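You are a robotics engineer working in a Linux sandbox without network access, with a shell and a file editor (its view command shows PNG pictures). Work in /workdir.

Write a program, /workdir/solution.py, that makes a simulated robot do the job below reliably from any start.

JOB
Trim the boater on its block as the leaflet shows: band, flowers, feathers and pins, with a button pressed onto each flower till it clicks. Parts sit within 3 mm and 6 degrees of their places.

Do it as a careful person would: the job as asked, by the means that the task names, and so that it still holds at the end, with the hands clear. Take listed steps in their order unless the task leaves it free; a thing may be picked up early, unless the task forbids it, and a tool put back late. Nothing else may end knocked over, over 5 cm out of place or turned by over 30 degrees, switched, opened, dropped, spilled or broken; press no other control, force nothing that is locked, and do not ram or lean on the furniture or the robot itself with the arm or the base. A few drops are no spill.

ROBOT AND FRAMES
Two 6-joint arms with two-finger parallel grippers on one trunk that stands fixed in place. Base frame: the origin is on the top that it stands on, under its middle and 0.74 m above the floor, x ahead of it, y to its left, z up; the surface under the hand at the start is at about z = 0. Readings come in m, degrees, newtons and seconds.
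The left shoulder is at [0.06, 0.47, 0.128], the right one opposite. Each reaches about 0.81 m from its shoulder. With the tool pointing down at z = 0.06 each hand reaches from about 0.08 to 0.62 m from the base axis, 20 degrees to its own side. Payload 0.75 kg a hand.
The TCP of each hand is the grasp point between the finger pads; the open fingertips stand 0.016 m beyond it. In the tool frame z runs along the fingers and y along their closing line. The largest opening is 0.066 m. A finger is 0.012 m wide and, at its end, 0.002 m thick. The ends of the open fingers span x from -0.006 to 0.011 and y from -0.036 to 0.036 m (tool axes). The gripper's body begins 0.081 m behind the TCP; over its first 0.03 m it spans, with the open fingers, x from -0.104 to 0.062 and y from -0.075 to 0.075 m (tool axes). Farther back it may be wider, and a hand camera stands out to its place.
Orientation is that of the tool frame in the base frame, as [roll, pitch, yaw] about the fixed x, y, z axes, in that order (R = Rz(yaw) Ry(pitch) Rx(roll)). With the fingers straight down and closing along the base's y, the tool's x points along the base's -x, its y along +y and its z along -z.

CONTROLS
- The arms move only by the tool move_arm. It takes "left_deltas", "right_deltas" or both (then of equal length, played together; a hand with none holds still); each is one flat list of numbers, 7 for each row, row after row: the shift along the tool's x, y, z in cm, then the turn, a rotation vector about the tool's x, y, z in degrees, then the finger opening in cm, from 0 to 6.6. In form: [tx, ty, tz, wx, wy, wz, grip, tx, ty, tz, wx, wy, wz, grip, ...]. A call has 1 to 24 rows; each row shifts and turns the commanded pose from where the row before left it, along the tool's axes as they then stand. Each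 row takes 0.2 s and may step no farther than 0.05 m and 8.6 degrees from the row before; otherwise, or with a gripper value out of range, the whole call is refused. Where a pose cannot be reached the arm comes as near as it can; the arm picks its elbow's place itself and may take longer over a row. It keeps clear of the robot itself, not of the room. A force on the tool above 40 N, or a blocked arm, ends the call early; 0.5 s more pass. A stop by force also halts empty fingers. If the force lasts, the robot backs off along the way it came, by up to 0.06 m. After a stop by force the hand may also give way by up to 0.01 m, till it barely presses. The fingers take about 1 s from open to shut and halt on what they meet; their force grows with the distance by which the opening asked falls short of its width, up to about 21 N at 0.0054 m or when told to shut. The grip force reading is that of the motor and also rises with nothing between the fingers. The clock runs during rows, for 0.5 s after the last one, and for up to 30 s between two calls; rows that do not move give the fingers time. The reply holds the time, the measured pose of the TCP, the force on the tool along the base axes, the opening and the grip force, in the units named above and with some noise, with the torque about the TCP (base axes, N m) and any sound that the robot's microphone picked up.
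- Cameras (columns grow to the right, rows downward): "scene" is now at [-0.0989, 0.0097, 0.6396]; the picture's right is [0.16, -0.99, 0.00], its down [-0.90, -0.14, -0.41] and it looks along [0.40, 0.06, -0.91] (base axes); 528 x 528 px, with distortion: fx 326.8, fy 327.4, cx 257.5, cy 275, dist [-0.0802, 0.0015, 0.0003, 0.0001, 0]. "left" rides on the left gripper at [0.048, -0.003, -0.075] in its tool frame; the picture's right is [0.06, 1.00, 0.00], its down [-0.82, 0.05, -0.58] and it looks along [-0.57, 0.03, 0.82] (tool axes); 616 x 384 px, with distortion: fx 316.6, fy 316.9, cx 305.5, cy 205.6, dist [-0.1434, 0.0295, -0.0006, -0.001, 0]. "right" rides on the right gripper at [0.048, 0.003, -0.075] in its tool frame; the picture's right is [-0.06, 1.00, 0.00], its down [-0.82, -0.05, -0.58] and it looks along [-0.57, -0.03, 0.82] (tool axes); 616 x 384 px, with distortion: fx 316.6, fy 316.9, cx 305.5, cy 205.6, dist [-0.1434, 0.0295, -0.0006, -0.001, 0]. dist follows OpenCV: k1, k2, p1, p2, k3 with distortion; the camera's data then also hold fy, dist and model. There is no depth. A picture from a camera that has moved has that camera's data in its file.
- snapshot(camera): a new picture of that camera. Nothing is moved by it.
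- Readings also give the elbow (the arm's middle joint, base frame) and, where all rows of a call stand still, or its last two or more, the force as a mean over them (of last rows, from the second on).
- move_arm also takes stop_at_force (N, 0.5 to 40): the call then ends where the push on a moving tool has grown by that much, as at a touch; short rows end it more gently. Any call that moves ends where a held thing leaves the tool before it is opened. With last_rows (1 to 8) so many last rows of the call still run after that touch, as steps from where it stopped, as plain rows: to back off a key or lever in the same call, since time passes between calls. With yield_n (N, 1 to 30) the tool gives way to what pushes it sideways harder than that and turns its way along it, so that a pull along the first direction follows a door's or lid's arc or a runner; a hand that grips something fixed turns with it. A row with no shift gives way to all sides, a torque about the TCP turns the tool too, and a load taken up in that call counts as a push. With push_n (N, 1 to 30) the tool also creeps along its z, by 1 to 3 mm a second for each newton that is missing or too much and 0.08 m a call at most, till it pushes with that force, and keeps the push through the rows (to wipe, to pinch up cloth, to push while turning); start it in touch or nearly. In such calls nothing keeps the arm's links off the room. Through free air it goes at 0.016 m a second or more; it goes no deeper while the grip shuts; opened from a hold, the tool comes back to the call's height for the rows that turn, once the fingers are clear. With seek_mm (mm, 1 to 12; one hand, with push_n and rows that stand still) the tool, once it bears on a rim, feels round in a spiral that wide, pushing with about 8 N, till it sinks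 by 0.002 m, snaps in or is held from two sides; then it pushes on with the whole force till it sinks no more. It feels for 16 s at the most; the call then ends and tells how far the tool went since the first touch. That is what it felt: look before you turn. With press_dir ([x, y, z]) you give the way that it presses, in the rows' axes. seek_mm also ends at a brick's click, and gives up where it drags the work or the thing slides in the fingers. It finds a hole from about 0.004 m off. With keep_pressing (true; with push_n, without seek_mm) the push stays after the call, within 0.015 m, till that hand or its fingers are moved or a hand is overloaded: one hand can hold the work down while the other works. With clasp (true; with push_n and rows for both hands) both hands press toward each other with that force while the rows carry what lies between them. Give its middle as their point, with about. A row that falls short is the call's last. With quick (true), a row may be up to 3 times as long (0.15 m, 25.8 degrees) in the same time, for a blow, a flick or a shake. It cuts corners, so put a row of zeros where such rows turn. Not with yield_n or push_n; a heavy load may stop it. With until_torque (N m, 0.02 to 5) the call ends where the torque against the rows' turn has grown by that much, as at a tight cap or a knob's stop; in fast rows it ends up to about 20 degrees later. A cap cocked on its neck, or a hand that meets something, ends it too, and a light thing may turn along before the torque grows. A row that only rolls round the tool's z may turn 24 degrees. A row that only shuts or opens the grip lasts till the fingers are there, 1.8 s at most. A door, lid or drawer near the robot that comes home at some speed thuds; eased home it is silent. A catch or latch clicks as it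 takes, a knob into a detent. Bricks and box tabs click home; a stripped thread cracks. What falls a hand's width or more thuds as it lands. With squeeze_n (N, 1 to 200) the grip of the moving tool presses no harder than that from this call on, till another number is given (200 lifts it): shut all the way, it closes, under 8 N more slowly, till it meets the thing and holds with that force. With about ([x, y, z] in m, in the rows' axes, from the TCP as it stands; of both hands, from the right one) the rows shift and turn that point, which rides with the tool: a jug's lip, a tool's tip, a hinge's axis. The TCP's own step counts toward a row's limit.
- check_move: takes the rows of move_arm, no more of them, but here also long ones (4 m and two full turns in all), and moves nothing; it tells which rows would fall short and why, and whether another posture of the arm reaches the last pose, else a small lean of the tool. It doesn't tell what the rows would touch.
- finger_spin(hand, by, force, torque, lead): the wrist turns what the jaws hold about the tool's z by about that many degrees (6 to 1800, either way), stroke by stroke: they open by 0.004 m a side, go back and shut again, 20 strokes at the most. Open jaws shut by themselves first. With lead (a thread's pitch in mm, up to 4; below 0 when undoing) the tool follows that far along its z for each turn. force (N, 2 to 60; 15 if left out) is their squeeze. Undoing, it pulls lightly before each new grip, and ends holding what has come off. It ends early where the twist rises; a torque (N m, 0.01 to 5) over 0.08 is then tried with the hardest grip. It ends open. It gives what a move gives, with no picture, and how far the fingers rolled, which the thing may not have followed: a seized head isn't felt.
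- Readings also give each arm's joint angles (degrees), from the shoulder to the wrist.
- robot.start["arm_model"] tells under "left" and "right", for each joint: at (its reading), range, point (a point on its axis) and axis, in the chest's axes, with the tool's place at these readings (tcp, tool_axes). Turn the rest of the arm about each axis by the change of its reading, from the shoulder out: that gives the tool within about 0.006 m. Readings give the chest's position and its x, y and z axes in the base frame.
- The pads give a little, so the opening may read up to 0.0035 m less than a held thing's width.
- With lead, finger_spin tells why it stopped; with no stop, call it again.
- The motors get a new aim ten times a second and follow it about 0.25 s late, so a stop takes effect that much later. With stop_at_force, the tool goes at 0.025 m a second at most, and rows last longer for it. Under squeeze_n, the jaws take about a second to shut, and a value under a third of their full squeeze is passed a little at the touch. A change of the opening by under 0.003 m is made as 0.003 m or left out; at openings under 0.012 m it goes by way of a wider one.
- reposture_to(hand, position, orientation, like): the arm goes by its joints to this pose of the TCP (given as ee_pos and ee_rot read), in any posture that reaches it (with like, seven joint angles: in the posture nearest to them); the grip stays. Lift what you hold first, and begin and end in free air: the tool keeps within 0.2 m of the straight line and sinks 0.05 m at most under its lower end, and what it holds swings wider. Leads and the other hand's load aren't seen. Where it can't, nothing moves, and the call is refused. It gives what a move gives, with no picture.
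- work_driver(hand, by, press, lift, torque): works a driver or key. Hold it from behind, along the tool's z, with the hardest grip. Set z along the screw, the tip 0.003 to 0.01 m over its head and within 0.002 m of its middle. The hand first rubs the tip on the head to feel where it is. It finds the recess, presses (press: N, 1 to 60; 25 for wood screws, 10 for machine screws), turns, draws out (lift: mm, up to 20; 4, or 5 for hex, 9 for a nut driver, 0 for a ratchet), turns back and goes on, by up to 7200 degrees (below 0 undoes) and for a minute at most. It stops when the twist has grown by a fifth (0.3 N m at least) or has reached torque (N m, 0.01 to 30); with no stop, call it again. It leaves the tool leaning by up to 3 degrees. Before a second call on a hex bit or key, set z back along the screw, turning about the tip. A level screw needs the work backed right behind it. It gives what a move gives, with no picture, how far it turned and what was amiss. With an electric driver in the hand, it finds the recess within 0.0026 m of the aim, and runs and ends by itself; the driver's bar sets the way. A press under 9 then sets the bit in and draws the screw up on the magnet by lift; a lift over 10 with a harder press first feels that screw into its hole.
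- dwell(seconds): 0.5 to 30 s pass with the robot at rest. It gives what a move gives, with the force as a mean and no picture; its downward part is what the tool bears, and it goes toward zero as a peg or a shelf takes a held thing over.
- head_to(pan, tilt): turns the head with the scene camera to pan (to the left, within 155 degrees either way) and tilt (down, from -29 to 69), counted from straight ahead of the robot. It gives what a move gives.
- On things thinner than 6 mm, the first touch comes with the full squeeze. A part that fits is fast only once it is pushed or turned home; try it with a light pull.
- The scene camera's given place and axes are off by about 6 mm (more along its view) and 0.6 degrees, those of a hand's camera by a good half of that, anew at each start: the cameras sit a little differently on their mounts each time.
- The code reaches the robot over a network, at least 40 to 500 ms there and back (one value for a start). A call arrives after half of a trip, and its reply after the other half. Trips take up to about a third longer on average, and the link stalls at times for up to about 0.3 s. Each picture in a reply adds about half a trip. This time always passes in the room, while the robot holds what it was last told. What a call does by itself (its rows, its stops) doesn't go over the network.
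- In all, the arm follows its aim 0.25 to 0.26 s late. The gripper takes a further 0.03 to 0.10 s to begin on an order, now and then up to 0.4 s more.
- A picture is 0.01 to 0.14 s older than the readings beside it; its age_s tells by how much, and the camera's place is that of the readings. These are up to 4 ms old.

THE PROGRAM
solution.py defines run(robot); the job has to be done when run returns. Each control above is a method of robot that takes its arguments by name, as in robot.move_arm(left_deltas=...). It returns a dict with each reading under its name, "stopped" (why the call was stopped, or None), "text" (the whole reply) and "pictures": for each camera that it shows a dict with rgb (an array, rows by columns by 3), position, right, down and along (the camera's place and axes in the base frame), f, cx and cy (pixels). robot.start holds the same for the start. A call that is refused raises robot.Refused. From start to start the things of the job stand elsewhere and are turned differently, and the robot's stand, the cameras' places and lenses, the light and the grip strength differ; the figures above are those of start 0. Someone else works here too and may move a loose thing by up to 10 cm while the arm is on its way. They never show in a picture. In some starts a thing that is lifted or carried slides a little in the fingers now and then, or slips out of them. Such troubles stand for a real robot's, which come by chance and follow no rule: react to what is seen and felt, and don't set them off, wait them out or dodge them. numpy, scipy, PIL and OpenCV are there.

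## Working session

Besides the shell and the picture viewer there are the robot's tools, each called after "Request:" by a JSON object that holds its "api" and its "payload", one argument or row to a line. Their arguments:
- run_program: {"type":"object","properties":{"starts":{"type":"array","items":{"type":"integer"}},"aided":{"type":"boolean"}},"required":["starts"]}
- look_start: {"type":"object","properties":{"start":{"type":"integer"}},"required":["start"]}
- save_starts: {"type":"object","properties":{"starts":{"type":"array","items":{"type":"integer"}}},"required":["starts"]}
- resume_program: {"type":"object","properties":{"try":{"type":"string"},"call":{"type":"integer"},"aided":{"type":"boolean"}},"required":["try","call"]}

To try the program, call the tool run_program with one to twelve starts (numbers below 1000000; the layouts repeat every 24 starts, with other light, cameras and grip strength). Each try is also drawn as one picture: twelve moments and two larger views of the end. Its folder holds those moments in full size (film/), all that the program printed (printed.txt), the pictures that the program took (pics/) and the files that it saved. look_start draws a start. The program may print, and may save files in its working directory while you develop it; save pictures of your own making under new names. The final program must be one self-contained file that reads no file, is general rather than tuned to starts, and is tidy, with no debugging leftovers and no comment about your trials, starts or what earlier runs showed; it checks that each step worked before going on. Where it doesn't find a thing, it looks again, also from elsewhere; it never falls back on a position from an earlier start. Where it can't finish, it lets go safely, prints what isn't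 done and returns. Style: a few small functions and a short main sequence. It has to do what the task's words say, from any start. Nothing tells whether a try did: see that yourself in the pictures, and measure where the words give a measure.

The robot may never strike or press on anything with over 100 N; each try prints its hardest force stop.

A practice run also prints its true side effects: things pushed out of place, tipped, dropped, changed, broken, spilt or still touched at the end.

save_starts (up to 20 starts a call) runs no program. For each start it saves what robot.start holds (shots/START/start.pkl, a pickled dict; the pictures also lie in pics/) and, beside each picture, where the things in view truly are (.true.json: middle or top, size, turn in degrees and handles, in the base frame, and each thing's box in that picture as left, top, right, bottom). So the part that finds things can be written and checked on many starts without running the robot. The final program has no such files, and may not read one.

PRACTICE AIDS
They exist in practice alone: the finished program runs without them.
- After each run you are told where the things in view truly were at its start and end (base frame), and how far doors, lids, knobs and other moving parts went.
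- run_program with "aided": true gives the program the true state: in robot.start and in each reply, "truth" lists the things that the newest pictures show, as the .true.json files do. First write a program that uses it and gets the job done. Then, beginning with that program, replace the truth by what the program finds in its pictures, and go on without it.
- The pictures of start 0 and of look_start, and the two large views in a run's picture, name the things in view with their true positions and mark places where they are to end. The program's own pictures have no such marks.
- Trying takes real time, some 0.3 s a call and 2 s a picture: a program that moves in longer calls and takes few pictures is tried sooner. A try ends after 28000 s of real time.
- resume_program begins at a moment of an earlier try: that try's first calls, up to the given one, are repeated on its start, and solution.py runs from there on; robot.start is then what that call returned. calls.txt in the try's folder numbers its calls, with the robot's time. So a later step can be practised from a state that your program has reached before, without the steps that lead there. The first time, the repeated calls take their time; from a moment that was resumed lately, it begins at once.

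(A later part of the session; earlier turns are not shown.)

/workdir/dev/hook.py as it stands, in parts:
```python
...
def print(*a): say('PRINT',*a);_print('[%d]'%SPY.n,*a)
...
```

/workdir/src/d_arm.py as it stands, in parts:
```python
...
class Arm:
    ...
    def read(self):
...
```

```bash
cd /workdir && dev/mk.sh final && wc -l solution.py && cat src/a_geom.py src/b_vision.py src/c_shapes.py
```

```text
2016 solution.py
"""Trim a boater as its leaflet shows: band, flowers, press buttons, pins, feathers.

Lengths are in millimetres, angles in degrees, poses are 4 x 4 matrices. The arms' readings
are some degrees off, so every picture is used to refine one joint estimate of the arms' errors
and of the parts' poses, by laying the parts' known outlines on the edges in the picture.
"""
from collections import namedtuple
from contextlib import suppress
from functools import partial
from operator import itemgetter

import cv2
import numpy as np
from scipy.spatial import ConvexHull
from scipy.spatial.transform import Rotation

norm = np.linalg.norm
inv = np.linalg.inv
rng = np.random.default_rng(0)


# ---------------------------------------------------------------- geometry

def shift(x=0.0, y=0.0, z=0.0):
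    T = np.eye(4)
    T[:3, 3] = x, y, z
    return T


def turn(axis, degrees):
    """Rotation about 'x', 'y' or 'z'; an array of angles gives a stack of poses."""
    i, j = {'x': (1, 2), 'y': (2, 0), 'z': (0, 1)}[axis]
    a = np.radians(degrees)
    T = np.tile(np.eye(4), np.shape(a) + (1, 1))
    T[..., i, i] = T[..., j, j] = np.cos(a)
    T[..., j, i], T[..., i, j] = np.sin(a), -np.sin(a)
    return T


def from_step(step):
    """Pose from a shift and a rotation vector."""
    T = shift(*step[:3])
    T[:3, :3] = cv2.Rodrigues(np.radians(step[3:]).astype(float))[0]
    return T


def to_step(T):
    return np.r_[T[:3, 3], Rotation.from_matrix(T[:3, :3]).as_rotvec(degrees=True)]


def apply(T, points):
    return np.asarray(points) @ np.swapaxes(T[..., :3, :3], -1, -2) + T[..., None, :3, 3]


def place(T):
    return T[..., :3, 3]


def heading(T):
    return np.degrees(np.arctan2(T[1, 0], T[0, 0]))


def wrap(angle, period=360):
    return (angle + period / 2) % period - period / 2


def hand_pose(point, yaw, tilt=0.0, roll=0.0):
    """Fingers down, then swung by tilt toward yaw; at roll 0 the camera trails behind them."""
    return shift(*point) @ turn('z', yaw) @ turn('y', 180 - tilt) @ turn('z', roll)


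# ---------------------------------------------------------------- kinematics

SIDE = {'left': 1, 'right': -1}
JOINT_RANGE = np.array([[-170, 170], [-100, 66], [18, 172], [-170, 170], [12, 122], [-170, 170]])
JOINT_STOPS = JOINT_RANGE + (-3, 3)
UPPER_ARM, FOREARM, HAND = np.hypot(59.5, 300), 300.0, 200.0


def shoulder(side):
    return shift(60, 470 * SIDE[side], 128)


def links(side, q):
    """Poses of elbow and tool for one set of joint angles or a stack of them."""
    q = np.asarray(q).T
    elbow = (shoulder(side) @ turn('z', q[0]) @ turn('y', q[1]) @ shift(59.5, 0, 300)
             @ turn('y', q[2] - 90))
    wrist = elbow @ shift(FOREARM) @ turn('x', q[3]) @ turn('y', q[4]) @ turn('x', q[5])
    return elbow, wrist @ shift(HAND) @ turn('y', 90)


def joints(side, T):
    """Joint angles for one tool pose or a stack; out of reach they are those of the stretched arm."""
    w = place(T) - HAND * T[..., :3, 2] - place(shoulder(side))
    d, a, b = norm(w, axis=-1), UPPER_ARM, FOREARM
    at_shoulder, at_elbow = np.degrees(np.arccos(np.clip(
        [(a * a + d * d - b * b) / (2 * a * d), (a * a + b * b - d * d) / (2 * a * b)], -1, 1)))
    waist = np.degrees(np.arctan2(w[..., 1], w[..., 0]))
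    lift = 78.78 - np.degrees(np.arcsin(w[..., 2] / d)) - at_shoulder
    bend = 191.22 - at_elbow
    M = np.moveaxis(turn('y', 90 - lift - bend) @ turn('z', -waist) @ T @ turn('y', -90), (-2, -1), (0, 1))
    wrist = np.arctan2([M[1, 0], np.hypot(M[1, 0], M[2, 0]), M[0, 1]], [-M[2, 0], M[0, 0], M[0, 2]])
    return np.stack([waist, lift, bend, *np.degrees(wrist)], -1)


def joint_margin(q):
    return np.minimum(q - JOINT_RANGE[:, 0], JOINT_RANGE[:, 1] - q).min(-1)


# ---------------------------------------------------------------- estimation

class Belief:
    """A joint Gaussian over named blocks of small corrections."""

    def __init__(self):
        self.mean, self.cov, self.slots = np.zeros(0), np.zeros((0, 0)), {}

    def __getitem__(self, name):
        return self.mean[self.slots[name]]

    def fade(self, name, sigma, keep=0.0):
        """Add a block, or let it drift: it keeps that share and tends to a spread of sigma."""
        if name not in self.slots:
            self.slots[name] = np.arange(len(sigma)) + len(self.mean)
            self.mean, self.cov = np.pad(self.mean, (0, len(sigma))), np.pad(self.cov, (0, len(sigma)))
        k = self.slots[name]
        self.mean[k] *= keep
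        self.cov[k] *= keep
        self.cov[:, k] *= keep
        self.cov[k, k] += np.square(sigma) * (1 - keep * keep)

    def loosen(self, name, sigma):
        k = self.slots[name]
        self.cov[k, k] += np.square(sigma)

    def slope(self, pose):
        """pose() and its derivative by every correction, as steps in its own frame."""
        T, J = pose(), np.zeros((6, len(self.mean)))
        back = inv(T)
        for k in range(len(self.mean)):
            self.mean[k] += 1e-3
            D = back @ pose()
            self.mean[k] -= 1e-3
            J[:, k] = np.r_[place(D), np.degrees([D[2, 1], D[0, 2], D[1, 0]])] / 1e-3
        return T, J


class View:
    """A picture, with a function that gives its camera's believed pose."""

    def __init__(self, camera, picture, pose, covers=()):
        self.camera = camera
        self.rgb, self.pose, self.covers = picture['rgb'].astype(np.float32), pose, covers
        self.focus = np.array([picture['f'], picture.get('fy', picture['f'])])
        self.middle = np.array([picture['cx'], picture['cy']])
        self.dist = np.array(picture.get('dist', np.zeros(5)), float)
        self.size = np.array(self.rgb.shape[1::-1])

    def pixels(self, points):
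        """Pixels of points that are given in the camera's frame."""
        xy = np.clip(points[..., :2] / np.maximum(points[..., 2:], 1), -1.6, 1.6)
        k1, k2, p1, p2 = self.dist[:4]
        r2 = (xy * xy).sum(-1, keepdims=True)
        xy = xy * (1 + k1 * r2 + k2 * r2 * r2 + 2 * (xy @ [p2, p1])[..., None]) + r2 * [p2, p1]
        return xy * self.focus + self.middle

    def project(self, points):
        return self.pixels(apply(inv(self.pose()), points))

    def on_plane(self, pixels, height):
        """The points at that height which show at these pixels."""
        xy = (np.reshape(pixels, (-1, 1, 2)) - self.middle) / self.focus
        xy = cv2.undistortPoints(xy, np.eye(3), self.dist)[:, 0]
        T = self.pose()
        rays = np.c_[xy, np.ones(len(xy))] @ T[:3, :3].T
        return place(T) + rays * (height - T[2, 3]) / np.minimum(rays[:, 2:], -1e-3)

    def colours(self, pixels):
        p = pixels.astype(np.float32)
        return cv2.remap(self.rgb, p[..., 0], p[..., 1], cv2.INTER_LINEAR, borderMode=cv2.BORDER_REPLICATE)


# A shape is a list of layers, the foremost first. A layer is the union of convex pieces (point
# clouds) or, if it is a hole, what they have in common. tint is a colour direction, or either of
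# two, in which its inside outshines its outside; or ANY; or HIDES, if it only covers those behind.
# A layer that is nearly round is not trusted to tell the yaw.
Layer = namedtuple('Layer', 'tint pieces hole round', defaults=[False, False])
Outline = namedtuple('Outline', 'points normals tints layers')
ANY, HIDES = (0, 0, 0), None


def silhouette(piece):
    """Corners of a convex piece's silhouette (camera frame) and its sides' outward normals."""
    piece = piece[piece[:, 2] > 10]
    xy = (piece[:, :2] / piece[:, 2:]).astype(np.float32)
    order = cv2.convexHull(xy, returnPoints=False)[:, 0] if len(xy) > 2 else []
    if len(order) < 3:
        return None
    corners = piece[np.r_[order, order[0]]]
    flat = corners[:, :2] / corners[:, 2:]
    sides = np.diff(flat, axis=0)
    lengths = norm(sides, axis=1) + 1e-12
    return corners, flat, sides[:, ::-1] * [1, -1] / lengths[:, None], lengths


def outside(hull, points):
    """How far points lie outside a silhouette, in focal lengths."""
    _, flat, normals, _ = hull
    return (points[:, :2] / points[:, 2:] @ normals.T - (flat[:-1] * normals).sum(1)).max(1)


def outline(view, shape, T):
    """Points along the edges of a shape that has the pose T in the camera's frame, as far as
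    neither the shape itself nor the view's covers hide them."""
    pixel = 1 / view.focus[0]
    front, found = [h for h in map(silhouette, view.covers) if h], []
    for number, layer in enumerate(shape):
        hulls = [h for h in (silhouette(apply(T, p)) for p in layer.pieces) if h]
        for hull in hulls if layer.tint is not HIDES else ():
            corners, _, normals, lengths = hull
            arc = np.r_[0, np.cumsum(lengths)]
            count = int(np.clip(arc[-1] / (4 * pixel), 10, 3000))
            along = np.interp((np.arange(count) + 0.5) / count * arc[-1], arc, np.arange(len(arc)))
            k = along.astype(int)
            points = corners[k] + (along - k)[:, None] * (corners[k + 1] - corners[k])
            shown = np.flatnonzero((abs(view.pixels(points) - view.size / 2) < view.size / 2 - 4).all(1))
            shown = shown[::1 + len(shown) // 150]
            points, k, seen = points[shown], k[shown], np.full(len(shown), True)
            for other in front:
                seen &= outside(other, points) > 2.5 * pixel
            for other in hulls:
                if other is not hull:
                    seen &= outside(other, points) * (-1 if layer.hole else 1) > 0.5 * pixel
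            found.append((points[seen], normals[k][seen], np.broadcast_to(layer.tint, (seen.sum(), 2, 3)),
                          np.full(seen.sum(), number)))
        front += [] if layer.hole else hulls
    return Outline(*map(np.concatenate, zip(*found))) if found else Outline([], [], [], [])


def contrast(inside, beyond, tints):
    """Strength of the edges between these colours, relative to their brightness."""
    step = inside - beyond
    signed = (step[..., None, :] * tints).sum(-1).max(-1)
    strength = np.where(tints.any((-2, -1)), signed, norm(step, axis=-1) / np.sqrt(3))
    return strength / (20 + (inside + beyond).mean(-1) / 2)


def edge_offsets(view, edges, reach):
    """Distance along each normal to the best edge within reach pixels, and its strength."""
    steps = np.arange(-reach - 1.5, reach + 1.6, 0.5)
    across = view.pixels(edges.points)[:, None] + steps[:, None] * edges.normals[:, None]
    sideways = edges.normals[:, None, ::-1] * [1, -1]
    profile = sum(view.colours(across + k * sideways) for k in (-1, 0, 1)) / 3
    mean = profile.mean(1, keepdims=True)
    half = (profile[:, :-4] - profile[:, 4:]) / 2
    strength, steps = contrast(mean + half, mean - half, edges.tints[:, None]), steps[2:-2]
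    before, here, after = strength[:, :-2], strength[:, 1:-1], strength[:, 2:]
    peaks = np.where((here >= before) & (here > after), here, 0)
    best = np.arange(len(peaks)), np.argmax(peaks * np.exp(-(steps[1:-1] / reach) ** 2), 1)
    curve = np.minimum(before - 2 * here + after, -1e-9)[best]
    return steps[1:-1][best[1]] + np.clip(0.25 * (before - after)[best] / curve, -0.5, 0.5), peaks[best]


def edge_scores(view, at, out, tints):
    """How much, up to 1, these pixels look like edges that run square to `out`."""
    along = out[:, ::-1] * [1, -1]
    score = contrast(view.colours(at - out), view.colours(at + out), tints)
    score -= contrast(view.colours(at - along), view.colours(at + along), np.array([ANY]))
    return np.clip(score / 0.25, -0.2, 1)


def best_shift(view, edges, spread):
    """The shift in the picture, of that covariance, that puts an outline on the most edges; and its score."""
    reach = np.clip(3 * np.sqrt(np.diag(spread)), 2, 60)
    grid = np.stack(np.meshgrid(*(np.arange(-r, r + 1, 1.5) for r in reach)), -1).reshape(-1, 2)
    points, normals, tints, _ = (field[::1 + len(field) // 90] for field in edges)
    score = edge_scores(view, view.pixels(points) + grid[:, None], 1.5 * normals, tints).mean(1)
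    score -= 0.006 * (grid @ inv(spread + np.eye(2)) * grid).sum(1)
    return grid[score.argmax()], score.max()


def pixel_slopes(view, points, T):
    """Derivatives of the points' pixels by a step of the pose T that carries them."""
    steps = [T @ from_step(1e-2 * unit) @ inv(T) for unit in np.eye(6)]
    return np.stack([view.pixels(apply(S, points)) - view.pixels(points) for S in steps], -1) / 1e-2


def fit(belief, view, shape, pose, least=0.5, hidden=None):
    """Lay a shape, believed at pose(), on the picture and return the share of its outline that
    was found. The belief is updated only if that share is at least `least`."""
    def relative():
        return inv(view.pose()) @ pose()

    prior, share = belief.mean.copy(), 0.0
    for stage, reach in enumerate((None, 10, 10, 7, 5, 3.5, 2.5, 2)):
        T, J = belief.slope(relative) if stage in (0, 3) else (relative(), J)
        edges = outline(view, shape, T)
        if hidden and len(edges.points):
            seen = ~hidden(edges.points)
            edges = Outline(*(field[seen] for field in edges))
        if len(edges.points) < 8:
            share = 0.0
            break
        slopes, spread = pixel_slopes(view, edges.points, T), J @ belief.cov @ J.T
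        slopes[np.array([layer.round for layer in shape])[edges.layers], :, 5] = 0
        if reach is None:
            A = slopes.mean(0)
            W, miss = np.eye(2), best_shift(view, edges, A @ spread @ A.T)[0]
        else:
            A = (edges.normals[:, :, None] * slopes).sum(1)
            reach = min(reach, 2 + 3 * np.sqrt((A @ spread * A).sum(1).max()))
            miss, strength = edge_offsets(view, edges, np.ceil(2 * reach) / 2)
            weight = np.clip(strength / 0.1 - 0.3, 0, 1) / (1 + (2 * miss / reach) ** 2) ** 2
            share = np.mean((strength > 0.05) & (abs(miss) < 1.2))
            W = np.diag(weight * min(1, 40 / len(miss)) / 0.4 ** 2)
            for number in set(edges.layers):    # blur makes a whole layer look a little fat or thin
                w = W @ (edges.layers == number)
                W = W - np.outer(w, w) / (w[edges.layers == number].sum() + 1 / 0.3 ** 2)
        gain = belief.cov @ J.T @ inv(np.eye(6) + A.T @ W @ A @ spread) @ A.T @ W
        belief.mean = prior + gain @ (miss + A @ J @ (belief.mean - prior))
    if share < least or not share:
        belief.mean = prior
    else:
        cov = belief.cov - gain @ A @ J @ belief.cov
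        belief.cov = (cov + cov.T) / 2
    return share


# ---------------------------------------------------------------- shapes

def oval(a, b, z, x=0.0, y=0.0):
    t = np.linspace(0, 2 * np.pi, int(10 * np.sqrt(max(a, b))) + 4, endpoint=False)
    return np.c_[x + a * np.cos(t), y + b * np.sin(t), np.full(len(t), z)]


def drum(a, b, bottom, top):
    return np.vstack([oval(a, b, bottom), oval(a, b, top)])


def lathe(*profile, x=0.0, y=0.0):
    """A round piece from pairs of radius and height."""
    return np.vstack([oval(r, r, z, x, y) for r, z in profile])


def block(x, y, z, pitch=1e3):
    """A grid of points that fills the box with these ranges."""
    axes = [np.linspace(a, b, int(abs(b - a) / pitch) + 2) for a, b in (x, y, z)]
    return np.unique(np.stack(np.meshgrid(*axes), -1).reshape(-1, 3), axis=0)


def petals(at, radius, turned, *heights):
    angles = np.radians(np.arange(0, 360, 60) + turned)
    return [oval(0.85 * at, 0.85 * at, heights[0])] + [
        lathe(*((radius, z) for z in heights), x=at * np.cos(a), y=at * np.sin(a)) for a in angles]


def vane(*stations):
    """A stretch of a feather, from pairs of half width and height; it curves toward y."""
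    return np.array([(x - 0.1, 2.3 + (z - 25) / 71 + ((z - 25) / 40.3) ** 2 + y, z + x / 39)
                     for w, z in stations for x in (w, -w) for y in (0.8, -0.8)])


def rib(*heights):
    return np.vstack([oval(0.85, 0.85, z, 0, ((z - 30) / 33.3) ** 2 - 0.3) for z in heights])


def squashed(shape, direction, ratio):
    S = np.eye(3) + (ratio - 1) * np.outer(direction, direction)
    return [layer._replace(pieces=[piece @ S for piece in layer.pieces]) for layer in shape]


class Solid:
    """A convex obstacle, the hull of some points."""

    def __init__(self, points):
        faces = np.unique(ConvexHull(points).equations[:, :3].round(1), axis=0)
        normals = np.vstack([faces, np.delete(block((-1, 1), (-1, 1), (-1, 1), 2), 13, 0)])
        self.points, self.normals = points, normals / norm(normals, axis=1, keepdims=True)
        self.offsets = (points @ self.normals.T).max(0)
        self.middle = (points.min(0) + points.max(0)) / 2
        self.radius = norm(points - self.middle, axis=1).max()

    def distance(self, points):
        return (points @ self.normals.T - self.offsets).max(-1)


def solids(*clouds):
    return [Solid(cloud) for cloud in clouds]


BRIGHT, DARK = (1 / 3,) * 3, (-1 / 3,) * 3
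GILT, NAVY = ((0, 0, -1), (0.7, 0, -0.7)), np.array([DARK, (-0.3, -0.5, 0.8)])

# The hat's frame lies on the table, x away from the robot. Each flower's colour names its peg.
BRIM_TOP, PEG_TOP, CROWN_TOP = 25.0, 44.3, 88.0
PEGS = {'red': (-60.6, 88.3), 'yellow': (-95.7, 34.2), 'pink': (-95.7, -34.2), 'blue': (-60.6, -88.3)}
CROWN = np.vstack([oval(70, 80, BRIM_TOP), oval(68, 78, 82), oval(65, 75, CROWN_TOP)])
HAT_SOLIDS = solids(drum(127, 137, 21, BRIM_TOP - 1), drum(115, 125, 0, 21), CROWN,
                    *(lathe((3, BRIM_TOP), (3, PEG_TOP), x=x, y=y) for x, y in PEGS.values()))

# The band's x points at its bow. Pins and feathers have their origin where they rest on a rim.
BAND_TOP = 26.0
BOW_TUBES, PLAIN_TUBES = ([(x, y, BAND_TOP) for y in (19, -19)] for x in (94.5, -94.5))
BOW, LUGS = block((82, 108), (-33, 33), (0, BAND_TOP)), block((-101, -82), (-25, 25), (0, BAND_TOP))
WALL, KNOT = np.vstack([oval(83, 73, z)[::3] for z in (3, 13, 23)]), block((90, 104), (-28, 28), (8, 22), 10)
WING = np.array([(x, y, 13 + z * side) for side in (1, -1)
                 for x, y, z in ((101, 4, 5.4), (106, 4, 5.4), (107.7, 30.8, 12.4), (100.8, 33.9, 12.2))])
BAND = [Layer(DARK, [oval(3.85, 3.85, z, x, y) for x, y, z in BOW_TUBES + PLAIN_TUBES]),
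        Layer(ANY, [oval(5.6, 5.6, z, x, y) for x, y, z in BOW_TUBES + PLAIN_TUBES]),
        Layer(ANY, [lathe((5.6, 0.2), (5.6, z - 1), x=x, y=y) for x, y, z in PLAIN_TUBES]),
        Layer((1, -1, -0.5), [WING, WING * (1, -1, 1), block((100, 108.2), (-4.2, 4.2), (7, 19))]),
        Layer(HIDES, [BOW]),
        Layer(-NAVY, [oval(81.5, 71.45, BAND_TOP + 0.1), oval(81.5, 71.45, 0.7)], hole=True, round=True),
        Layer(NAVY, [drum(84.45, 74.2, 0.7, BAND_TOP + 0.1)], round=True)]
FLOWER_TOP, BUTTON_TOP = 11.0, 14.0
FLOWER = [Layer(DARK, [oval(3.1, 3.1, FLOWER_TOP)]), Layer(ANY, petals(10.2, 5.6, 0, FLOWER_TOP)),
          Layer(ANY, petals(13.7, 8, 30, 8.1)), Layer(ANY, petals(14.8, 8.6, 0, 4, 0))]
FLOWER_BACK = [Layer(DARK, [oval(3.1, 3.1, 0)]), FLOWER[3], FLOWER[2]]
FLOWER_FACE = lathe((8, 11), (12, 11), (16, 8), (20, 4))
BUTTON = [Layer(GILT, [lathe((8.3, 0), (8.7, 4), (8.85, 8), (8, 11), (5, 13.4), (1, BUTTON_TOP))], round=True)]
BUTTON_BACK = [Layer(DARK, [oval(3.2, 3.2, 0)], round=True), Layer(ANY, [oval(8.3, 8.3, 0)], round=True), *BUTTON]
SHAFT_LENGTH = 21.0
SHAFT = lathe((1, -SHAFT_LENGTH), (2, -18), (2, 0))
PEARL = lathe(*((7.4 * np.cos(t), 33.2 + 8.4 * np.sin(t)) for t in np.linspace(-1.4, 1.4, 11)))
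PIN = [Layer(ANY, [PEARL]), Layer(GILT, [lathe((2.9, 0), (2.9, 28)), lathe((4.9, 0), (4.9, 2.6))]),
       Layer(ANY, [SHAFT])]
FERRULE = lathe((5.1, 0), (5.1, 19.8), (2.5, 24.2))
VANE = [vane((1.7, 24.6), (5.1, 31), (8.4, 37), (12, 49), (13.1, 62)),
        vane((13.1, 62), (10.9, 78), (6.3, 93), (1.6, 103))]
RIB = Layer(BRIGHT, [rib(24, 42, 60), rib(60, 78, 95)])
PLUMES = {colour: [RIB, Layer(DARK, [FERRULE]), Layer((tint, np.divide(DARK, 2)), VANE), Layer(ANY, [SHAFT])]
          for colour, tint in (('green', (-0.5, 1, -0.5)), ('purple', (0.5, -1, 0.5)))}

# The holder's x points from its feathers to its pins.
HOLDER_TOP = 28.0
HOLES = {'green feather': -75, 'purple feather': -25, 'first pin': 25, 'second pin': 75}
HOLDER_BLOCK = block((-100, 100), (-25, 25), (0, HOLDER_TOP))
HOLDER = [Layer(((1.5, -1, -0.5), np.divide(BRIGHT, 2)), [HOLDER_BLOCK])]

# A leaflet stands on an easel, whose frame lies at the board's foot; the board leans toward x.
EASEL_WIDTH, EASEL_DEPTH = 420.0, 193.0
BOARD = apply(turn('y', 30), block((-2, 2), (-210, 210), (0, 306)))
FOOT = block((0, EASEL_DEPTH), (-210, 210), (0, 3))
RIBS = [np.array([[x, y + dy, z] for x, z in ((0, 0), (185, 0), (110, 190)) for dy in (-4, 4)]) for y in (-127, 127)]
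EASEL = [Layer(ANY, [BOARD, FOOT])]
EASEL_SOLIDS = solids(np.vstack([BOARD, apply(turn('y', 30), block((24, 24), (-210, 210), (14, 250)))]), FOOT, *RIBS)


def hat_shape(bare_pegs):
    pegs = [lathe((2.4, BRIM_TOP), (2.4, PEG_TOP - 2.4), (1.7, PEG_TOP - 0.7), (0.3, PEG_TOP), x=x, y=y)
            for x, y in bare_pegs]
    return [Layer(HIDES, [CROWN]), Layer(GILT, pegs), Layer((1, 0, 0), [oval(125.1, 135, BRIM_TOP)], round=True)]


# The gripper in the tool's frame. A finger's y counts outward from its pad.
PADS = shift(3, 0, 10)
FINGER_TIP = np.array([[13.9, 16.7, -16], [8.14, 0.13, 16.4], [-1.85, -0.12, 15.3], [-13.4, 3.1, -16]])
FINGER_ROOT = np.array([FINGER_TIP[0], FINGER_TIP[3], [14, 0, -16], [18, 24, -30], [18, 48, -30],
                        [25, 48, -60], [25, 0, -60], [-24, 3, -45], [-24, 48, -45]])
FINGER_SLICES = [block((np.interp(z, (-80, -16, 16), (-25, -13.5, -2.5)), np.interp(z, (-80, -16, 16), (25, 14, 8.5))),
                       (0, np.interp(z, (-80, -30, -16, 16), (26, 24, 17, 2))), (z, z), 14)
                 for z in (16, 8, 0, -8, -16, -28, -42, -58, -74)]
FINGER = np.vstack(FINGER_SLICES)
HOUSING = [block((-32, 32), (-75, 75), (-111, -81), 26), block((-104, -32), (-38, 38), (-140, -96), 26),
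           block((35, 64), (-22, 22), (-110, -66), 23), block((-35, 35), (-35, 35), (-230, -140), 46)]
FINGER_SOLIDS, HAND_SOLIDS = solids(np.vstack(FINGER_SLICES[:5]), np.vstack(FINGER_SLICES[4:])), solids(*HOUSING)
FOREARM_SOLIDS = solids(block((-40, 340), (-40, 40), (-40, 40)))
UPPER_ARM_SOLIDS = solids(block((-100, 0), (-40, 40), (-300, 40)))
STAND_SOLIDS = solids(drum(48, 48, 0, 30), block((-28, 28), (-28, 28), (0, 700)), block((-130, 0), (-30, 30), (500, 700)), *(
    piece + [60, y, 0] for y in (470, -470) for piece in (drum(103, 103, 0, 125), drum(55, 55, 0, 190))))


def finger_frames(width):
    return [np.diag([1.0, sign, 1, 1]) @ shift(0, width / 2) for sign in (1, -1)]


def both_fingers(points, width):
    return [apply(T, points) for T in finger_frames(width)]


def finger_shape(width):
    return [Layer(HIDES, both_fingers(FINGER_ROOT, width)), Layer(DARK, both_fingers(FINGER_TIP, width))]
```

```bash
cd /workdir && cat src/e_survey.py src/f_strays.py
```

```text
# ---------------------------------------------------------------- finding things

PITCH = 2.0
GROUND = np.stack(np.meshgrid(np.arange(-80, 680, PITCH), np.arange(-800, 800, PITCH), indexing='ij'), -1)
IN_REACH = ((abs(np.hypot(GROUND[..., 0] - 60, abs(GROUND[..., 1]) - 470) - 395) < 285)
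            & (GROUND[..., 0] > -20) & (abs(GROUND[..., 1]) < 560))
# Hue (an angle in the plane of red and blue over green), its leeway and saturation, counted from the table's colour.
HUES = {'red': (-2, 20, 0.35), 'yellow': (-74, 30, 0.13), 'pink': (35, 30, 0.1), 'blue': (114, 22, 0.3),
        'green': (-117, 22, 0.15), 'purple': (56, 22, 0.25), 'gilt': (-62, 22, 0.3), 'straw': (-70, 35, 0.1),
        'wood': (-37, 22, 0.18), 'navy': (100, 28, 0.28)}
PALE = ('yellow', 'pink', 'straw', 'wood')      # colours that sunlight may bleach


def stencils(inside, around, reach, yaws=(0,)):
    """For each yaw, two masks in the plan's grid, from conditions on x and y."""
    x, y = np.meshgrid(*[np.arange(-reach, reach + 1, PITCH)] * 2, indexing='ij')
    turned = {yaw: np.tensordot(turn('z', -yaw)[:2, :2], [x, y], 1) for yaw in yaws}
    return {yaw: [rule(*xy).astype(np.float32) for rule in (inside, around)] for yaw, xy in turned.items()}


def ring(a, b):
    return lambda x, y: (a <= np.hypot(x, y)) & (np.hypot(x, y) <= b)


def frame(inner, outer):
    return lambda x, y: ((abs(x) >= inner[0]) | (abs(y) >= inner[1])) & (abs(x) <= outer[0]) & (abs(y) <= outer[1])


def standing(across, yaw):
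    """The spread of a thing that stands on the table."""
    return across, across, 0.2, 0.1, 0.1, yaw


class Survey:
    """Searches one picture for the things on the table, by their colours in a plan view."""

    def __init__(self, cell, view):
        self.cell, self.view = cell, view
        logs = np.log(view.rgb + 12)
        self.tones = np.dstack([logs[..., 0] - logs[..., 1], logs[..., 2] - logs[..., 1], logs.mean(-1)])
        self.bleached = np.clip((view.rgb.min(-1) - 225) / 15, 0, 1)
        near = (abs(GROUND - (220, 0)) < (200, 420)).all(-1) & (self.plan(self.free() - self.bleached, 0) > 0.9)
        self.tones -= np.median(self.plan(self.tones, 0)[near] if near.any() else self.tones.reshape(-1, 3), 0)

    def plan(self, image, height):
        pixels = self.view.project(np.pad(GROUND, ((0, 0), (0, 0), (0, 1)), constant_values=height))
        return cv2.remap(image.astype(np.float32), pixels.astype(np.float32), None, cv2.INTER_LINEAR)

    def free(self, *clear):
        """The pixels that show nothing which is already known, but for the things and solids that count as clear."""
        mask, back = np.ones(self.view.rgb.shape[:2], np.float32), inv(self.view.pose())
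        clouds = [apply(back @ T, s.points) for T, pieces in self.cell.bodies(self.view.camera, *clear)
                  for s in pieces if s not in clear]
        for cloud in [c[c[:, 2] > 10] for c in clouds if norm(c, axis=1).min() > 140] + list(self.view.covers):
            if len(cloud):
                cv2.fillConvexPoly(mask, cv2.convexHull(self.view.pixels(cloud).round().astype(np.int32)), 0)
        return mask

    def occupied(self):
        """The places in the plan where something that is already known stands."""
        mask = np.zeros(GROUND.shape[:2], np.float32)
        for T, pieces in self.cell.bodies(*self.cell.arms):
            for cloud in [apply(T, s.points) for s in pieces if apply(T, s.points)[:, 2].min() < 3]:
                cv2.fillConvexPoly(mask, cv2.convexHull(((cloud[:, :2] - GROUND[0, 0]) / PITCH)[:, ::-1].astype(np.int32)), 1)
        return mask

    def like(self, colour, if_bleached=0.6):
        hue, leeway, saturation = HUES[colour]
        off = wrap(np.degrees(np.arctan2(self.tones[..., 1], self.tones[..., 0])) - hue)
        likeness = np.clip(2 * norm(self.tones[..., :2], axis=-1) / saturation - 1, 0, 1) * np.exp(-(off / leeway) ** 4)
        return np.maximum(likeness, if_bleached * self.bleached * (colour in PALE))

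    def dark(self):
        return np.clip(-self.tones[..., 2] / 0.5 - 1, 0, 1)

    def ribbon(self):
        return np.maximum(self.like('navy'), 0.5 * self.dark())

    def share(self, image, points):
        pixels = self.view.project(points).astype(np.float32)
        found, shown = (cv2.remap(layer.astype(np.float32), pixels[None], None, cv2.INTER_LINEAR).sum()
                        for layer in (image, np.ones_like(image)))
        return found / max(shown, 1)

    def spot(self, image, height, masks, least, within=IN_REACH):
        """The pose on the table at which a stencil's inside stands out most from its surround, if it
        does so by `least`. Up to half of it may be hidden."""
        free = self.plan(self.free(), height)
        image, best = self.plan(image, height) * free, None
        doubts = sum(norm(GROUND - point[:2], axis=-1) < 25 for point in self.cell.doubts)
        doubts, occupied = doubts * least * (0.2 if self.view.camera else 0.8), self.occupied()
        for yaw, pair in masks.items():
            inside, around = (cv2.filter2D(image, -1, mask, borderType=cv2.BORDER_CONSTANT)
                              / np.maximum(cv2.filter2D(free, -1, mask), mask.sum() / 2) for mask in pair)
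            vacant = cv2.filter2D(occupied, -1, pair[0]) < 0.2 * pair[0].sum()
            score = (inside - around - doubts) * within * vacant
            if score.max() > least:
                least, best = score.max(), shift(*GROUND.reshape(-1, 2)[score.argmax()]) @ turn('z', yaw)
        return best

    def settle(self, thing, guesses, sigma, least):
        if self.cell.match(self.view, thing, guesses, sigma, least) < least:
            thing.forget()

    def hat(self, thing):
        T = self.spot(self.like('straw'), BRIM_TOP, stencils(ring(0, 122), ring(138, 160), 160), 0.3)
        if T is not None:
            self.settle(thing, [T], standing(10, 3), 0.5)

    def easel(self, thing):
        """An easel close behind the hat: its white front edge, whether it shows its print or its back,
        then its outline along that edge."""
        def support(T):
            edges = outline(self.view, EASEL, inv(self.view.pose()) @ T)
            if not len(edges.points) or any(abs(T[1, 3] - y) < EASEL_WIDTH - 10 for y in taken):
                return -np.inf
            at, low = self.view.pixels(edges.points)[None], apply(self.view.pose(), edges.points)[:, 2] < 10
            score = edge_scores(self.view, at, edges.normals * 2, np.where(low[:, None, None], BRIGHT, ANY))
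            return ((score - 0.3) * cv2.remap(free, at.astype(np.float32), None, cv2.INTER_NEAREST)).sum()

        free = self.free()
        taken = [t.pose()[1, 3] for t in self.cell.things.values() if t.shape is EASEL and t.located()]
        behind = abs(GROUND[..., 0] - self.cell['hat'].pose()[0, 3] - 140) < 70
        behind &= (abs(GROUND[..., 1:] - taken) > EASEL_WIDTH - 40).all(-1)
        brighter = cv2.filter2D(self.tones[..., 2], -1, np.array([[1], [1], [0], [-1], [-1]]) / 2)
        line = stencils(frame((0, 0), (2, 210)), frame((8, 210), (8, 230)), 230, np.arange(-6, 7, 1.5))
        T = self.spot(np.clip(brighter / 0.2, 0, 1), 2, line, 0.4, behind)
        if T is not None:
            ink = cv2.morphologyEx(self.tones[..., 2], cv2.MORPH_BLACKHAT, np.ones((5, 5))) > 0.15
            face = apply(T @ turn('y', 30), block((0, 0), (-150, 150), (20, 170), 5))
            printed = self.share(ink * free, face) > 0.08 * self.share(free * (1 - self.bleached), face)
            way = np.eye(4) if printed else shift(EASEL_DEPTH) @ turn('z', 180)
            T = max((T @ shift(0, y) @ way for y in range(-180, 181, 4)), key=support)
            self.cell.match(self.view, thing, [T], standing(5, 1.5))

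    def holder(self, thing):
        oblong = stencils(frame((0, 0), (100, 30)), frame((110, 44), (124, 58)), 138, range(0, 180, 10))
        within = IN_REACH
        if self.cell['purple feather'].carrier is thing:
            purple = cv2.blur(self.plan(self.like('purple'), HOLDER_TOP + 60), (5, 5)) > 0.5
            within = within & (cv2.dilate(purple.astype(np.uint8), np.ones((41, 41))) > 0)
        T = self.spot(self.like('wood'), HOLDER_TOP / 2, oblong, 0.3, within)
        if T is not None:
            def plumes(H):
                return sum(self.share(self.like(name.split()[0]), apply(H @ shift(x, 0, HOLDER_TOP), block(
                    (-12, 12), (3, 3), (45, 85), 4))) for name, x in HOLES.items() if 'feather' in name)
            self.settle(thing, max(T, T @ turn('z', 180), key=plumes) @ turn('z', (-5, 0, 5)), standing(5, 4), 0.4)

    def band(self, thing):
        hoop = stencils(ring(72, 88), lambda x, y: ring(40, 60)(x, y) | ring(100, 110)(x, y), 110)
        T = self.spot(self.ribbon(), BAND_TOP / 2, hoop, 0.2)
        if T is not None:
            red, ways = self.like('red'), T @ turn('z', range(0, 360, 5))
            bows = [self.share(red, apply(B, block((88, 110), (-36, 36), (12, 24), 4))) for B in ways]
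            if max(bows) > 0.12:
                self.settle(thing, ways[np.argmax(bows)] @ turn('z', (-8, 0, 8)), standing(5, 6), 0.4)

    def flower(self, thing):
        T = self.spot(self.like(thing.name.split()[0]), 7, stencils(ring(0, 19), ring(27, 35), 36), 0.45)
        if T is not None:
            self.cell.match(self.view, thing, [T @ turn('z', yaw) for yaw in (0, 20, 40)], standing(3, 15))

    def button(self, thing):
        T = self.spot(self.like('gilt'), 7, stencils(ring(0, 8), ring(14, 20), 20), 0.55)
        if T is not None:
            self.settle(thing, [T], standing(4, 0.1), 0.7 if self.view.camera else 0)

    def patch(self, part):
        """The pixels that may show a part's patch of colour, also in front of things of other colours. What
        is coloured like the straw must stand out from it, and be crisper than a shadow."""
        colour, band = part.colour, self.cell['band']
        others = [t for t in self.cell.things.values() if isinstance(t, Part) and t is not band
                  and abs(wrap(HUES[t.colour][0] - HUES[colour][0])) > 30]
        free = self.free(*HAT_SOLIDS[:3], *band.solids[:1 if colour in ('red', 'yellow', 'gilt') else 3], *others)
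        image, straw = self.like(colour, 0) * free, self.free(*HAT_SOLIDS[:3]) > self.free()
        if colour in ('yellow', 'gilt') and straw.any():
            blur = partial(cv2.GaussianBlur, ksize=None)
            detail = abs(blur(self.tones[..., 2], sigmaX=0.8) - blur(self.tones[..., 2], sigmaX=2))
            apart = norm(self.tones[..., :2] - np.median(self.tones[straw][:, :2], 0), axis=-1)
            clearly = np.clip(apart / 0.08 - 0.3, 0, 1) * np.clip(blur(detail, sigmaX=2) / 0.025 - 0.6, 0, 1)
            inner = cv2.erode(blur(image, sigmaX=0.8), np.ones((7, 7) if self.view.camera else (3, 3)))
            image = np.where(free > self.free(), inner * clearly, image)
        return image * (1 - 0.7 * self.dark() * (colour == 'blue'))

    def room(self):
        """For each place in the plan, the distance to the nearest unknown thing."""
        strange = self.plan((norm(self.tones[..., :2], axis=-1) > 0.12) * self.free(), 12) > 0.5
        strange = cv2.morphologyEx(strange.astype(np.uint8), cv2.MORPH_OPEN, np.ones((7, 7)))
        return PITCH * cv2.distanceTransform(1 - strange, cv2.DIST_L2, 3)


def clutter_gaps(cell, points):
    """Distance from points to the unknown things on the table, which are taken to be low."""
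    i, j = np.moveaxis(np.clip((points[..., :2] - GROUND[0, 0]) / PITCH, 0, np.subtract(cell.room.shape, 1)), -1, 0)
    return np.hypot(cell.room[i.astype(int), j.astype(int)], np.maximum(points[..., 2] - 25, 0))
# ---------------------------------------------------------------- parts that lie anyhow

def find_patch(views, part, near, heights, least):
    """The point at which the views agree best on a part's patch of colour, the nearer to `near` the better."""
    surveys, radius, point = [Survey(part.cell, view) for view in views], part.kind.patch.radius, None
    images = [survey.patch(part) for survey in surveys]
    inside, around = stencils(ring(0, radius), ring(radius + 6, radius + 14), radius + 14)[0]
    doubts = sum(norm(GROUND - doubt[:2], axis=-1) < radius + 10 for doubt in part.cell.doubts)
    weight = IN_REACH * 0.4 ** doubts / (1 + (norm(GROUND - near[:2], axis=-1) / 150) ** 2)
    bodies, filler = part.cell.bodies(*part.cell.arms, part), np.ones((1 + radius // 5 * 2,) * 2)
    for height in heights:
        plan = np.mean([cv2.morphologyEx(survey.plan(image, height), cv2.MORPH_CLOSE, filler)
                        for survey, image in zip(surveys, images)], 0)
        score = weight * cv2.filter2D(plan ** 2, -1, inside / inside.sum() - around / around.sum())
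        best = np.r_[GROUND.reshape(-1, 2)[score.argmax()], height]
        if score.max() > least and (len(views) == 1 or gaps_to(bodies, best + [(0, 0, 0), (0, 0, 5)]).min() > -3):
            least, point = score.max(), best
    return point


def edges_at(view, part, T):
    relative = inv(view.pose()) @ T
    return outline(view, part.look(place(inv(relative))), relative)


def promise(views, part, T, reach):
    """How well a part's outlines meet the edges in the views if it is moved a little from T, and where to."""
    total, count = 0, 1
    for view in views:
        edges = edges_at(view, part, T)
        if len(edges.points) > 7:
            pixels, score = best_shift(view, edges, np.eye(2) * reach ** 2)
            T = shift(*view.pose()[:3, :2] @ (pixels / view.focus * edges.points[:, 2].mean())) @ T
            total, count = total + score * len(edges.points), count + len(edges.points)
    return total / np.sqrt(count), T


def support(views, part, T, tilting):
    """Fit a part to the views from the pose T; return how well they bear that out, the share found and the pose."""
    part.put(T, (3, 3, 3, tilting, tilting, 10))
    shares = []
    for view in views * 2:
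        part.belief.loosen(part.name, (1, 1, 1, 0, 0, 0))
        shares.append(part.cell.see(view, part, 0.4))
    shares = np.array(shares[len(views):])
    bodies = part.cell.bodies(*part.cell.arms, part)
    outlines = [np.reshape(edges_at(view, part, part.pose()).points, (-1, 3)) for view in views]
    counts = np.array([np.sum(~hides(bodies, *seen)) for seen in zip(views, outlines)]) * (shares > 0)
    share = shares @ counts / (counts.sum() + 1)
    return (share - 0.4) * np.sqrt(counts.sum()) * (1 if tilting > 1 else 1.12), share, part.pose()


def recognise(views, part, point):
    """The best support for a part whose patch is about at that point. All attitudes are tried, at random
    and then more finely. It must rest on something; in doubt, it stands upright."""
    def merit(trial):
        cloud = apply(trial[-1], part.cloud)
        gap = min(gaps_to(bodies, cloud).min(), cloud[:, 2].min())
        astray = norm(part.mark(trial[-1]) - point) / (radius + 10)
        return trial[0] / (1 + astray ** 2 + (gap / (20 if gap > 0 else 10)) ** 2)

    def likeliest(poses, count, reach=0):
        trials = [promise(views, part, T, reach + 2 + radius / 8) for T in poses]
        return [T for _, T in sorted(trials, key=merit, reverse=True)[:count]]

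    there, bodies = shift(*point), part.cell.bodies(*part.cell.arms, part)
    middle, radius = shift(*part.kind.patch.middle), part.kind.patch.radius
    tilts = np.degrees(np.arccos(rng.uniform(np.cos(np.radians(part.kind.tilt)), 1, 400)))
    anyhow = turn('z', rng.uniform(0, 360, 400)) @ turn('y', tilts) @ turn('z', rng.uniform(0, 360, 400))
    poses = likeliest(there @ anyhow @ inv(middle), 10)
    finer = [T @ middle @ from_step(np.r_[0, 0, 0, rng.normal(0, 8, 3)]) @ inv(middle) for T in poses * 12]
    level = there @ turn('z', np.arange(0, part.kind.period or 1, 6)) @ inv(middle)
    guesses = [(T, 12) for T in poses[:5] + likeliest(finer, 5)] + [(T, 0.1) for T in likeliest(level, 2, 5)]
    best = max((support(views, part, *guess) for guess in guesses), key=merit)
    return merit(best), *best[1:]


def sift_band(views, band, near, count=2000):
    """Likely poses of the band, each with its score: random poses that lean on something near where it
    was are sifted, ever more finely, for how much of the wall falls on navy and of the bow on red."""
    def colours(view, image, points):
        pixels = view.project(apply(poses, points)).astype(np.float32)
        return cv2.remap(image, pixels, None, cv2.INTER_LINEAR, borderValue=(0.25, 0.25)).mean(1)

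    images = []
    for search in [Survey(band.cell, view) for view in views]:
        free = search.free(*HAT_SOLIDS, *EASEL_SOLIDS)[..., None]
        images.append(np.where(free, np.dstack([search.ribbon(), search.like('red')]), 0.25))
    for _ in range(4):
        lean, tilt = rng.uniform(0, 360, count), rng.uniform(0, band.kind.tilt, count)
        poses = turn('z', lean) @ turn('y', tilt) @ turn('z', rng.normal(heading(near), 25, count) - lean)
        poses[:, :3, 3] = np.c_[rng.normal(near[:2, 3], 40, (count, 2)), rng.uniform(0, 80, count)]
        for spread in 10 * 0.8 ** np.arange(9):
            score = 0
            for view, image in zip(views, images):
                image = cv2.GaussianBlur(image, None, 0.5 + spread / 2 * view.focus[0] / norm(place(view.pose() - near)))
                score = score + colours(view, image, WALL)[:, 0] + 0.3 * colours(view, image, KNOT)[:, 1]
            score *= (poses[:, 2, 2] > 0.7) & (abs(apply(poses, WALL)[..., 2].min(1) - 18) < 21)
            best, steps = poses[np.argsort(-score)[:count // 10]], rng.normal(0, spread, (6, count))
            poses = np.repeat(best, 10, 0) @ turn('x', steps[3] / 2) @ turn('y', steps[4] / 2) @ turn('z', steps[5])
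            poses[:, :3, 3] += steps[:3].T / 1.5
        yield score.max() / len(views), best[0]


def trace(view, part):
    """Put a part that has gone astray roughly where one view shows it, if that is near where it was lost."""
    found = part.pose() if part.located() else None
    part.forget()
    if part.shape is BAND:
        score, T = max(sift_band([view], part, part.lost), key=itemgetter(0))
        found = T if score > 0.33 and found is None else found
    else:
        point = find_patch([view], part, part.mark(part.lost), [BRIM_TOP], 0.1)
        if point is not None:
            ray = np.vstack([view.on_plane(view.project([point]), height) for height in range(110, 0, -5)])
            met = np.minimum(gaps_to(part.cell.bodies(*part.cell.arms), ray), ray[:, 2]) < 6
            found = shift(*ray[met.argmax()] - part.mark(part.lost)) @ part.lost
    if found is not None:
        part.put(found, (5, 5, 5, 5, 5, 5))


def identify(views, part, T):
    """How a part lies near T, by several views: the share of its outlines that shows, and its pose."""
    if part.shape is BAND:
        return max((support(views, part, guess, 6) for _, guess in sift_band(views, part, T)), key=itemgetter(0))[1:]
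    point, best = find_patch(views, part, part.mark(T), range(5, 130, 5), 0.04), (0, 0, T)
    for spread in (0, 5, 5):
        if point is not None and best[1] < 0.8:
            best = max(best, recognise(views, part, rng.normal(point, spread)), key=itemgetter(0))
    return best[1:]
```

```bash
cd /workdir && cat src/g_plan.py; python3 - <<'E'
import ast,re,collections
t=open('/workdir/solution.py').read();m=ast.parse(t)
names=collections.Counter(re.findall(r'[A-Za-z_]\w*',t))
defs=[n.name for n in ast.walk(m) if isinstance(n,(ast.FunctionDef,ast.ClassDef))]+[x.id for n in m.body if isinstance(n,ast.Assign) for tt in n.targets for x in ast.walk(tt) if isinstance(x,ast.Name)]+[a.asname or a.name for n in m.body if isinstance(n,(ast.Import,ast.ImportFrom)) for a in n.names]
print('unused',[d for d in defs if names[d]<2]); print('long',[i+1 for i,l in enumerate(t.split('\n')) if len(l)>125]); print(re.findall(r'.*(?:print\(|open\(|pickle|truth).*',t))
E
```

```text
# ---------------------------------------------------------------- choosing poses

STANDOFF, DETOUR, HOPELESS = 70, 5, 60
Choice = namedtuple('Choice', 'cost arm grip tool')


def strain(arm, poses, width, bodies):
    """What each of these tool poses costs an arm, for lack of reach or of room."""
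    q = arm.aim(poses.reshape(-1, 4, 4))
    margin = joint_margin(q)
    cost, able = np.full(len(q), np.inf), margin > 2
    if able.any():
        hand, forearm = arm.points(q[able], width)
        scale = 1 + np.maximum(-hand_points(width)[:, 2], 0) / 50
        hand_gaps, arm_gaps = np.minimum(gaps_to(bodies, hand), hand[..., 2] + 8), gaps_to(bodies, forearm) - 35
        gaps, blocked = np.hstack([hand_gaps / scale, arm_gaps / 4]), np.hstack([hand_gaps, arm_gaps]).min(1) < -3
        clutter = (clutter_gaps(arm.cell, hand) / scale).min(1)
        cost[able] = (np.maximum(25 - margin[able], 0) / 10) ** 2 + (np.maximum(5 - gaps.min(1), 0) / 1.8) ** 2
        cost[able] += np.maximum(6 - clutter, 0) + norm(q[able] - arm.q, axis=1) / 200
        cost[able] += 8 * np.clip(0.3 - gaps.min(1), 0, 1) + HOPELESS * blocked
    return cost.reshape(poses.shape[:-2])


def access(arm, part, grip, tools, rise, *skip):
    """What it costs to hold a part at each of these tool poses, to come there and to leave. A part
    comes out of a seat by a `rise`, and off the table along the fingers."""
    bodies = arm.cell.bodies(*arm.cell.arms, part, *skip)
    back = [tools @ shift(0, 0, -way) for way in (0, 3, 6, 12, 30, STANDOFF)]
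    up = [shift(0, 0, way) @ tools for way in (rise / 2, rise + 30) if rise]
    cost = strain(arm, np.array(back + up), grip.opening, bodies).max(0) + grip.cost
    if not rise:
        cloud = apply(np.array(back[3:5]) @ inv(grip.tool), part.cloud)
        cost += 2 * np.maximum(1 - gaps_to(bodies, cloud).min((0, 2)), 0)
    return cost


def ways_to_hold(part, T, rise, arms, grips, jitter=0):
    """For each arm and grip, the best way to hold a part that has the pose T, or each of a column of poses."""
    choices = []
    for arm in arms:
        for grip in grips:
            tools = part.turns @ grip.tool
            costs = np.atleast_2d(access(arm, part, grip, T @ tools, rise)).max(0) + jitter * rng.random(len(tools))
            choices.append(Choice(costs.min(), arm, grip, tools[costs.argmin()]))
    return choices


def cheapest(choices, what):
    best = min(choices, key=lambda choice: choice.cost, default=None)
    if best is None or best.cost > HOPELESS:
        raise Trouble(f'there is no way to {what}')
    return best


def ways_to_set(part):
    choices = ways_to_hold(part, part.goal(), part.kind.entry, part.cell.arms, part.grips)
    return [choice if choice.grip.sets else choice._replace(cost=np.inf) for choice in choices]


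def crowding(one, other):
    """What it costs to have both hands on a part, with these grips."""
    tools = np.array([other.tool @ shift(0, 0, -way) for way in (0, STANDOFF / 2, STANDOFF)])
    gap = gaps_to(hand_bodies(one.tool, one.opening), apply(tools, hand_points(other.opening))).min()
    return (max(25 - gap, 0) / 4) ** 2


def onward(part, settings):
    """For each arm and grip, the cost of getting the part to its place from there: at once, or
    after it was taken anew. A part that can stand is set down for that, the others are handed over."""
    def anew(way, other):
        if part.kind.tip and not way.grip.lean:
            return crowding(way.grip, other.grip) if other.arm is not way.arm else np.inf
        return 0

    able = [other for other in settings if other.cost < HOPELESS]
    return [way._replace(cost=min([way.cost] + [DETOUR + other.cost + anew(way, other) for other in able]))
            for way in settings]


def choose_grip(part, rest):
    """The best way to take a part, with what the rest of its way will cost."""
    rise, choices = part.kind.entry if part.carrier else 0, []
    for more, arm, grip, _ in rest:
        for swivel in grip.swivels if rise else (0,):
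            way, = ways_to_hold(part, part.pose() @ turn('z', swivel), rise, [arm], [grip], 2 * part.troubles)
            choices.append(Choice(way.cost + more + abs(swivel) / 4, arm, grip, turn('z', swivel) @ way.tool))
    return cheapest(choices, f'take the {part.name}')


def choose_relay(arm, part):
    """A free place on the table where this arm can leave a part for a better grip."""
    cell, grip = part.cell, part.grip
    lean = from_step(np.r_[0, 0, 0, grip.lean * grip.tool[:3, 1]])
    height = max(-apply(lean, part.cloud)[:, 2].min(), 12 - apply(lean @ grip.tool, np.vstack(HOUSING))[:, 2].min())
    spots = np.vstack([shift(*point) @ turn('z', range(0, 360, 30)) @ lean
                       for point in block((70, 400), (-210, 360), (height, height), 30)])
    cloud = apply(spots, part.cloud)
    room = np.minimum(gaps_to(cell.bodies(*cell.arms, part), cloud), clutter_gaps(cell, cloud)).min(1)
    costs = norm(place(spots) - (130, 0, 0), axis=1) / 50 + (np.maximum((55 if grip.lean else 35) - room, 0) / 8) ** 2
    costs += 2 * part.troubles * rng.random(len(costs))
    spots, costs = spots[np.argsort(costs)[:900]], np.sort(costs)[:900]
    costs += access(arm, part, grip, spots @ grip.tool, 0) - grip.cost
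    best, choices = min(ways_to_set(part), key=lambda way: way.cost), []
    for k in np.argsort(costs)[:60]:
        take = 0 if grip.lean else ways_to_hold(part, spots[k], 0, [best.arm], [best.grip])[0].cost
        choices.append(Choice(costs[k] + min(take, HOPELESS / 2), arm, grip, spots[k]))
    return cheapest(choices, f'set the {part.name} down').tool


def choose_meeting(giver, part):
    """Where to hold out a part, and the other hand's grip on it."""
    taker, bodies, choices = giver.other(), part.cell.bodies(*part.cell.arms, part), []
    places = np.array([shift(x, y, z) @ turn('z', yaw) for x in (150, 200, 250) for y in (-60, 0, 60)
                       for z in (130, 170) for yaw in range(0, 360, 15)])
    held = inv(part.local())
    giving = strain(giver, np.array([places @ held @ shift(0, 0, -way) for way in (0, STANDOFF)]), 24, bodies).max(0)
    giving += 2 * part.troubles * rng.random(len(places))
    for way in ways_to_set(part):
        if way.arm is taker and way.cost < HOPELESS:
            tools = np.array([way.grip.tool @ shift(0, 0, -back) for back in (0, STANDOFF)])
            costs = giving + strain(taker, places @ tools[:, None], way.grip.opening, bodies).max(0)
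            cost = costs.min() + way.cost + crowding(part.grip, way.grip)
            choices.append(Choice(cost, taker, way.grip, places[costs.argmin()]))
    return cheapest(choices, f'hand the {part.name} over')


def vantages(point, distance, yaws, tilts):
    """Tool poses whose camera sees a point past the fingertips."""
    ahead = np.array([48, 0, -75]) + distance * np.array([-0.34, 0, 0.94])
    return np.array([hand_pose(point, yaw, tilt) @ shift(*-ahead) for yaw in yaws for tilt in tilts])


def view_from(arms, point, distance, yaw=None, tilt=15, opening=66, shunned=()):
    """Take a picture of a point with a hand camera, about from that side, with that lean and
    not from near the shunned places."""
    cell, choices = arms[0].cell, []
    yaws, tilts = np.arange(-180, 180, 20), np.arange(0, 46, 15)
    poses = vantages(point, distance, yaws, tilts)
    wish = (abs(wrap(yaws - (yaws if yaw is None else yaw)))[:, None] / 20 + abs(tilts - tilt) / 15).ravel()
    for arm in arms:
        bodies = cell.bodies(*cell.arms)
        costs = wish + 5 * strain(arm, shift(0, 0, -20) @ poses, 66, bodies)
        for eye in shunned:
            costs += 25 * np.exp(-(norm(place(poses @ arm.mount()) - eye, axis=1) / (0.35 * distance)) ** 2)
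        choices.append(Choice(costs.min(), arm, None, poses[costs.argmin()]))
    _, arm, _, T = cheapest(choices, 'look there')
    arm.other().park()
    arm.opening = opening
    arm.travel(T, 30)
    return arm.snapshot()
unused []
long [890]
["            print(f'{trouble}; trying again')", '        print(trouble)', "    print('Not done or not confirmed: ' + ', '.join(dict.fromkeys(undone)) if undone else 'The boater is trimmed.')"]
```

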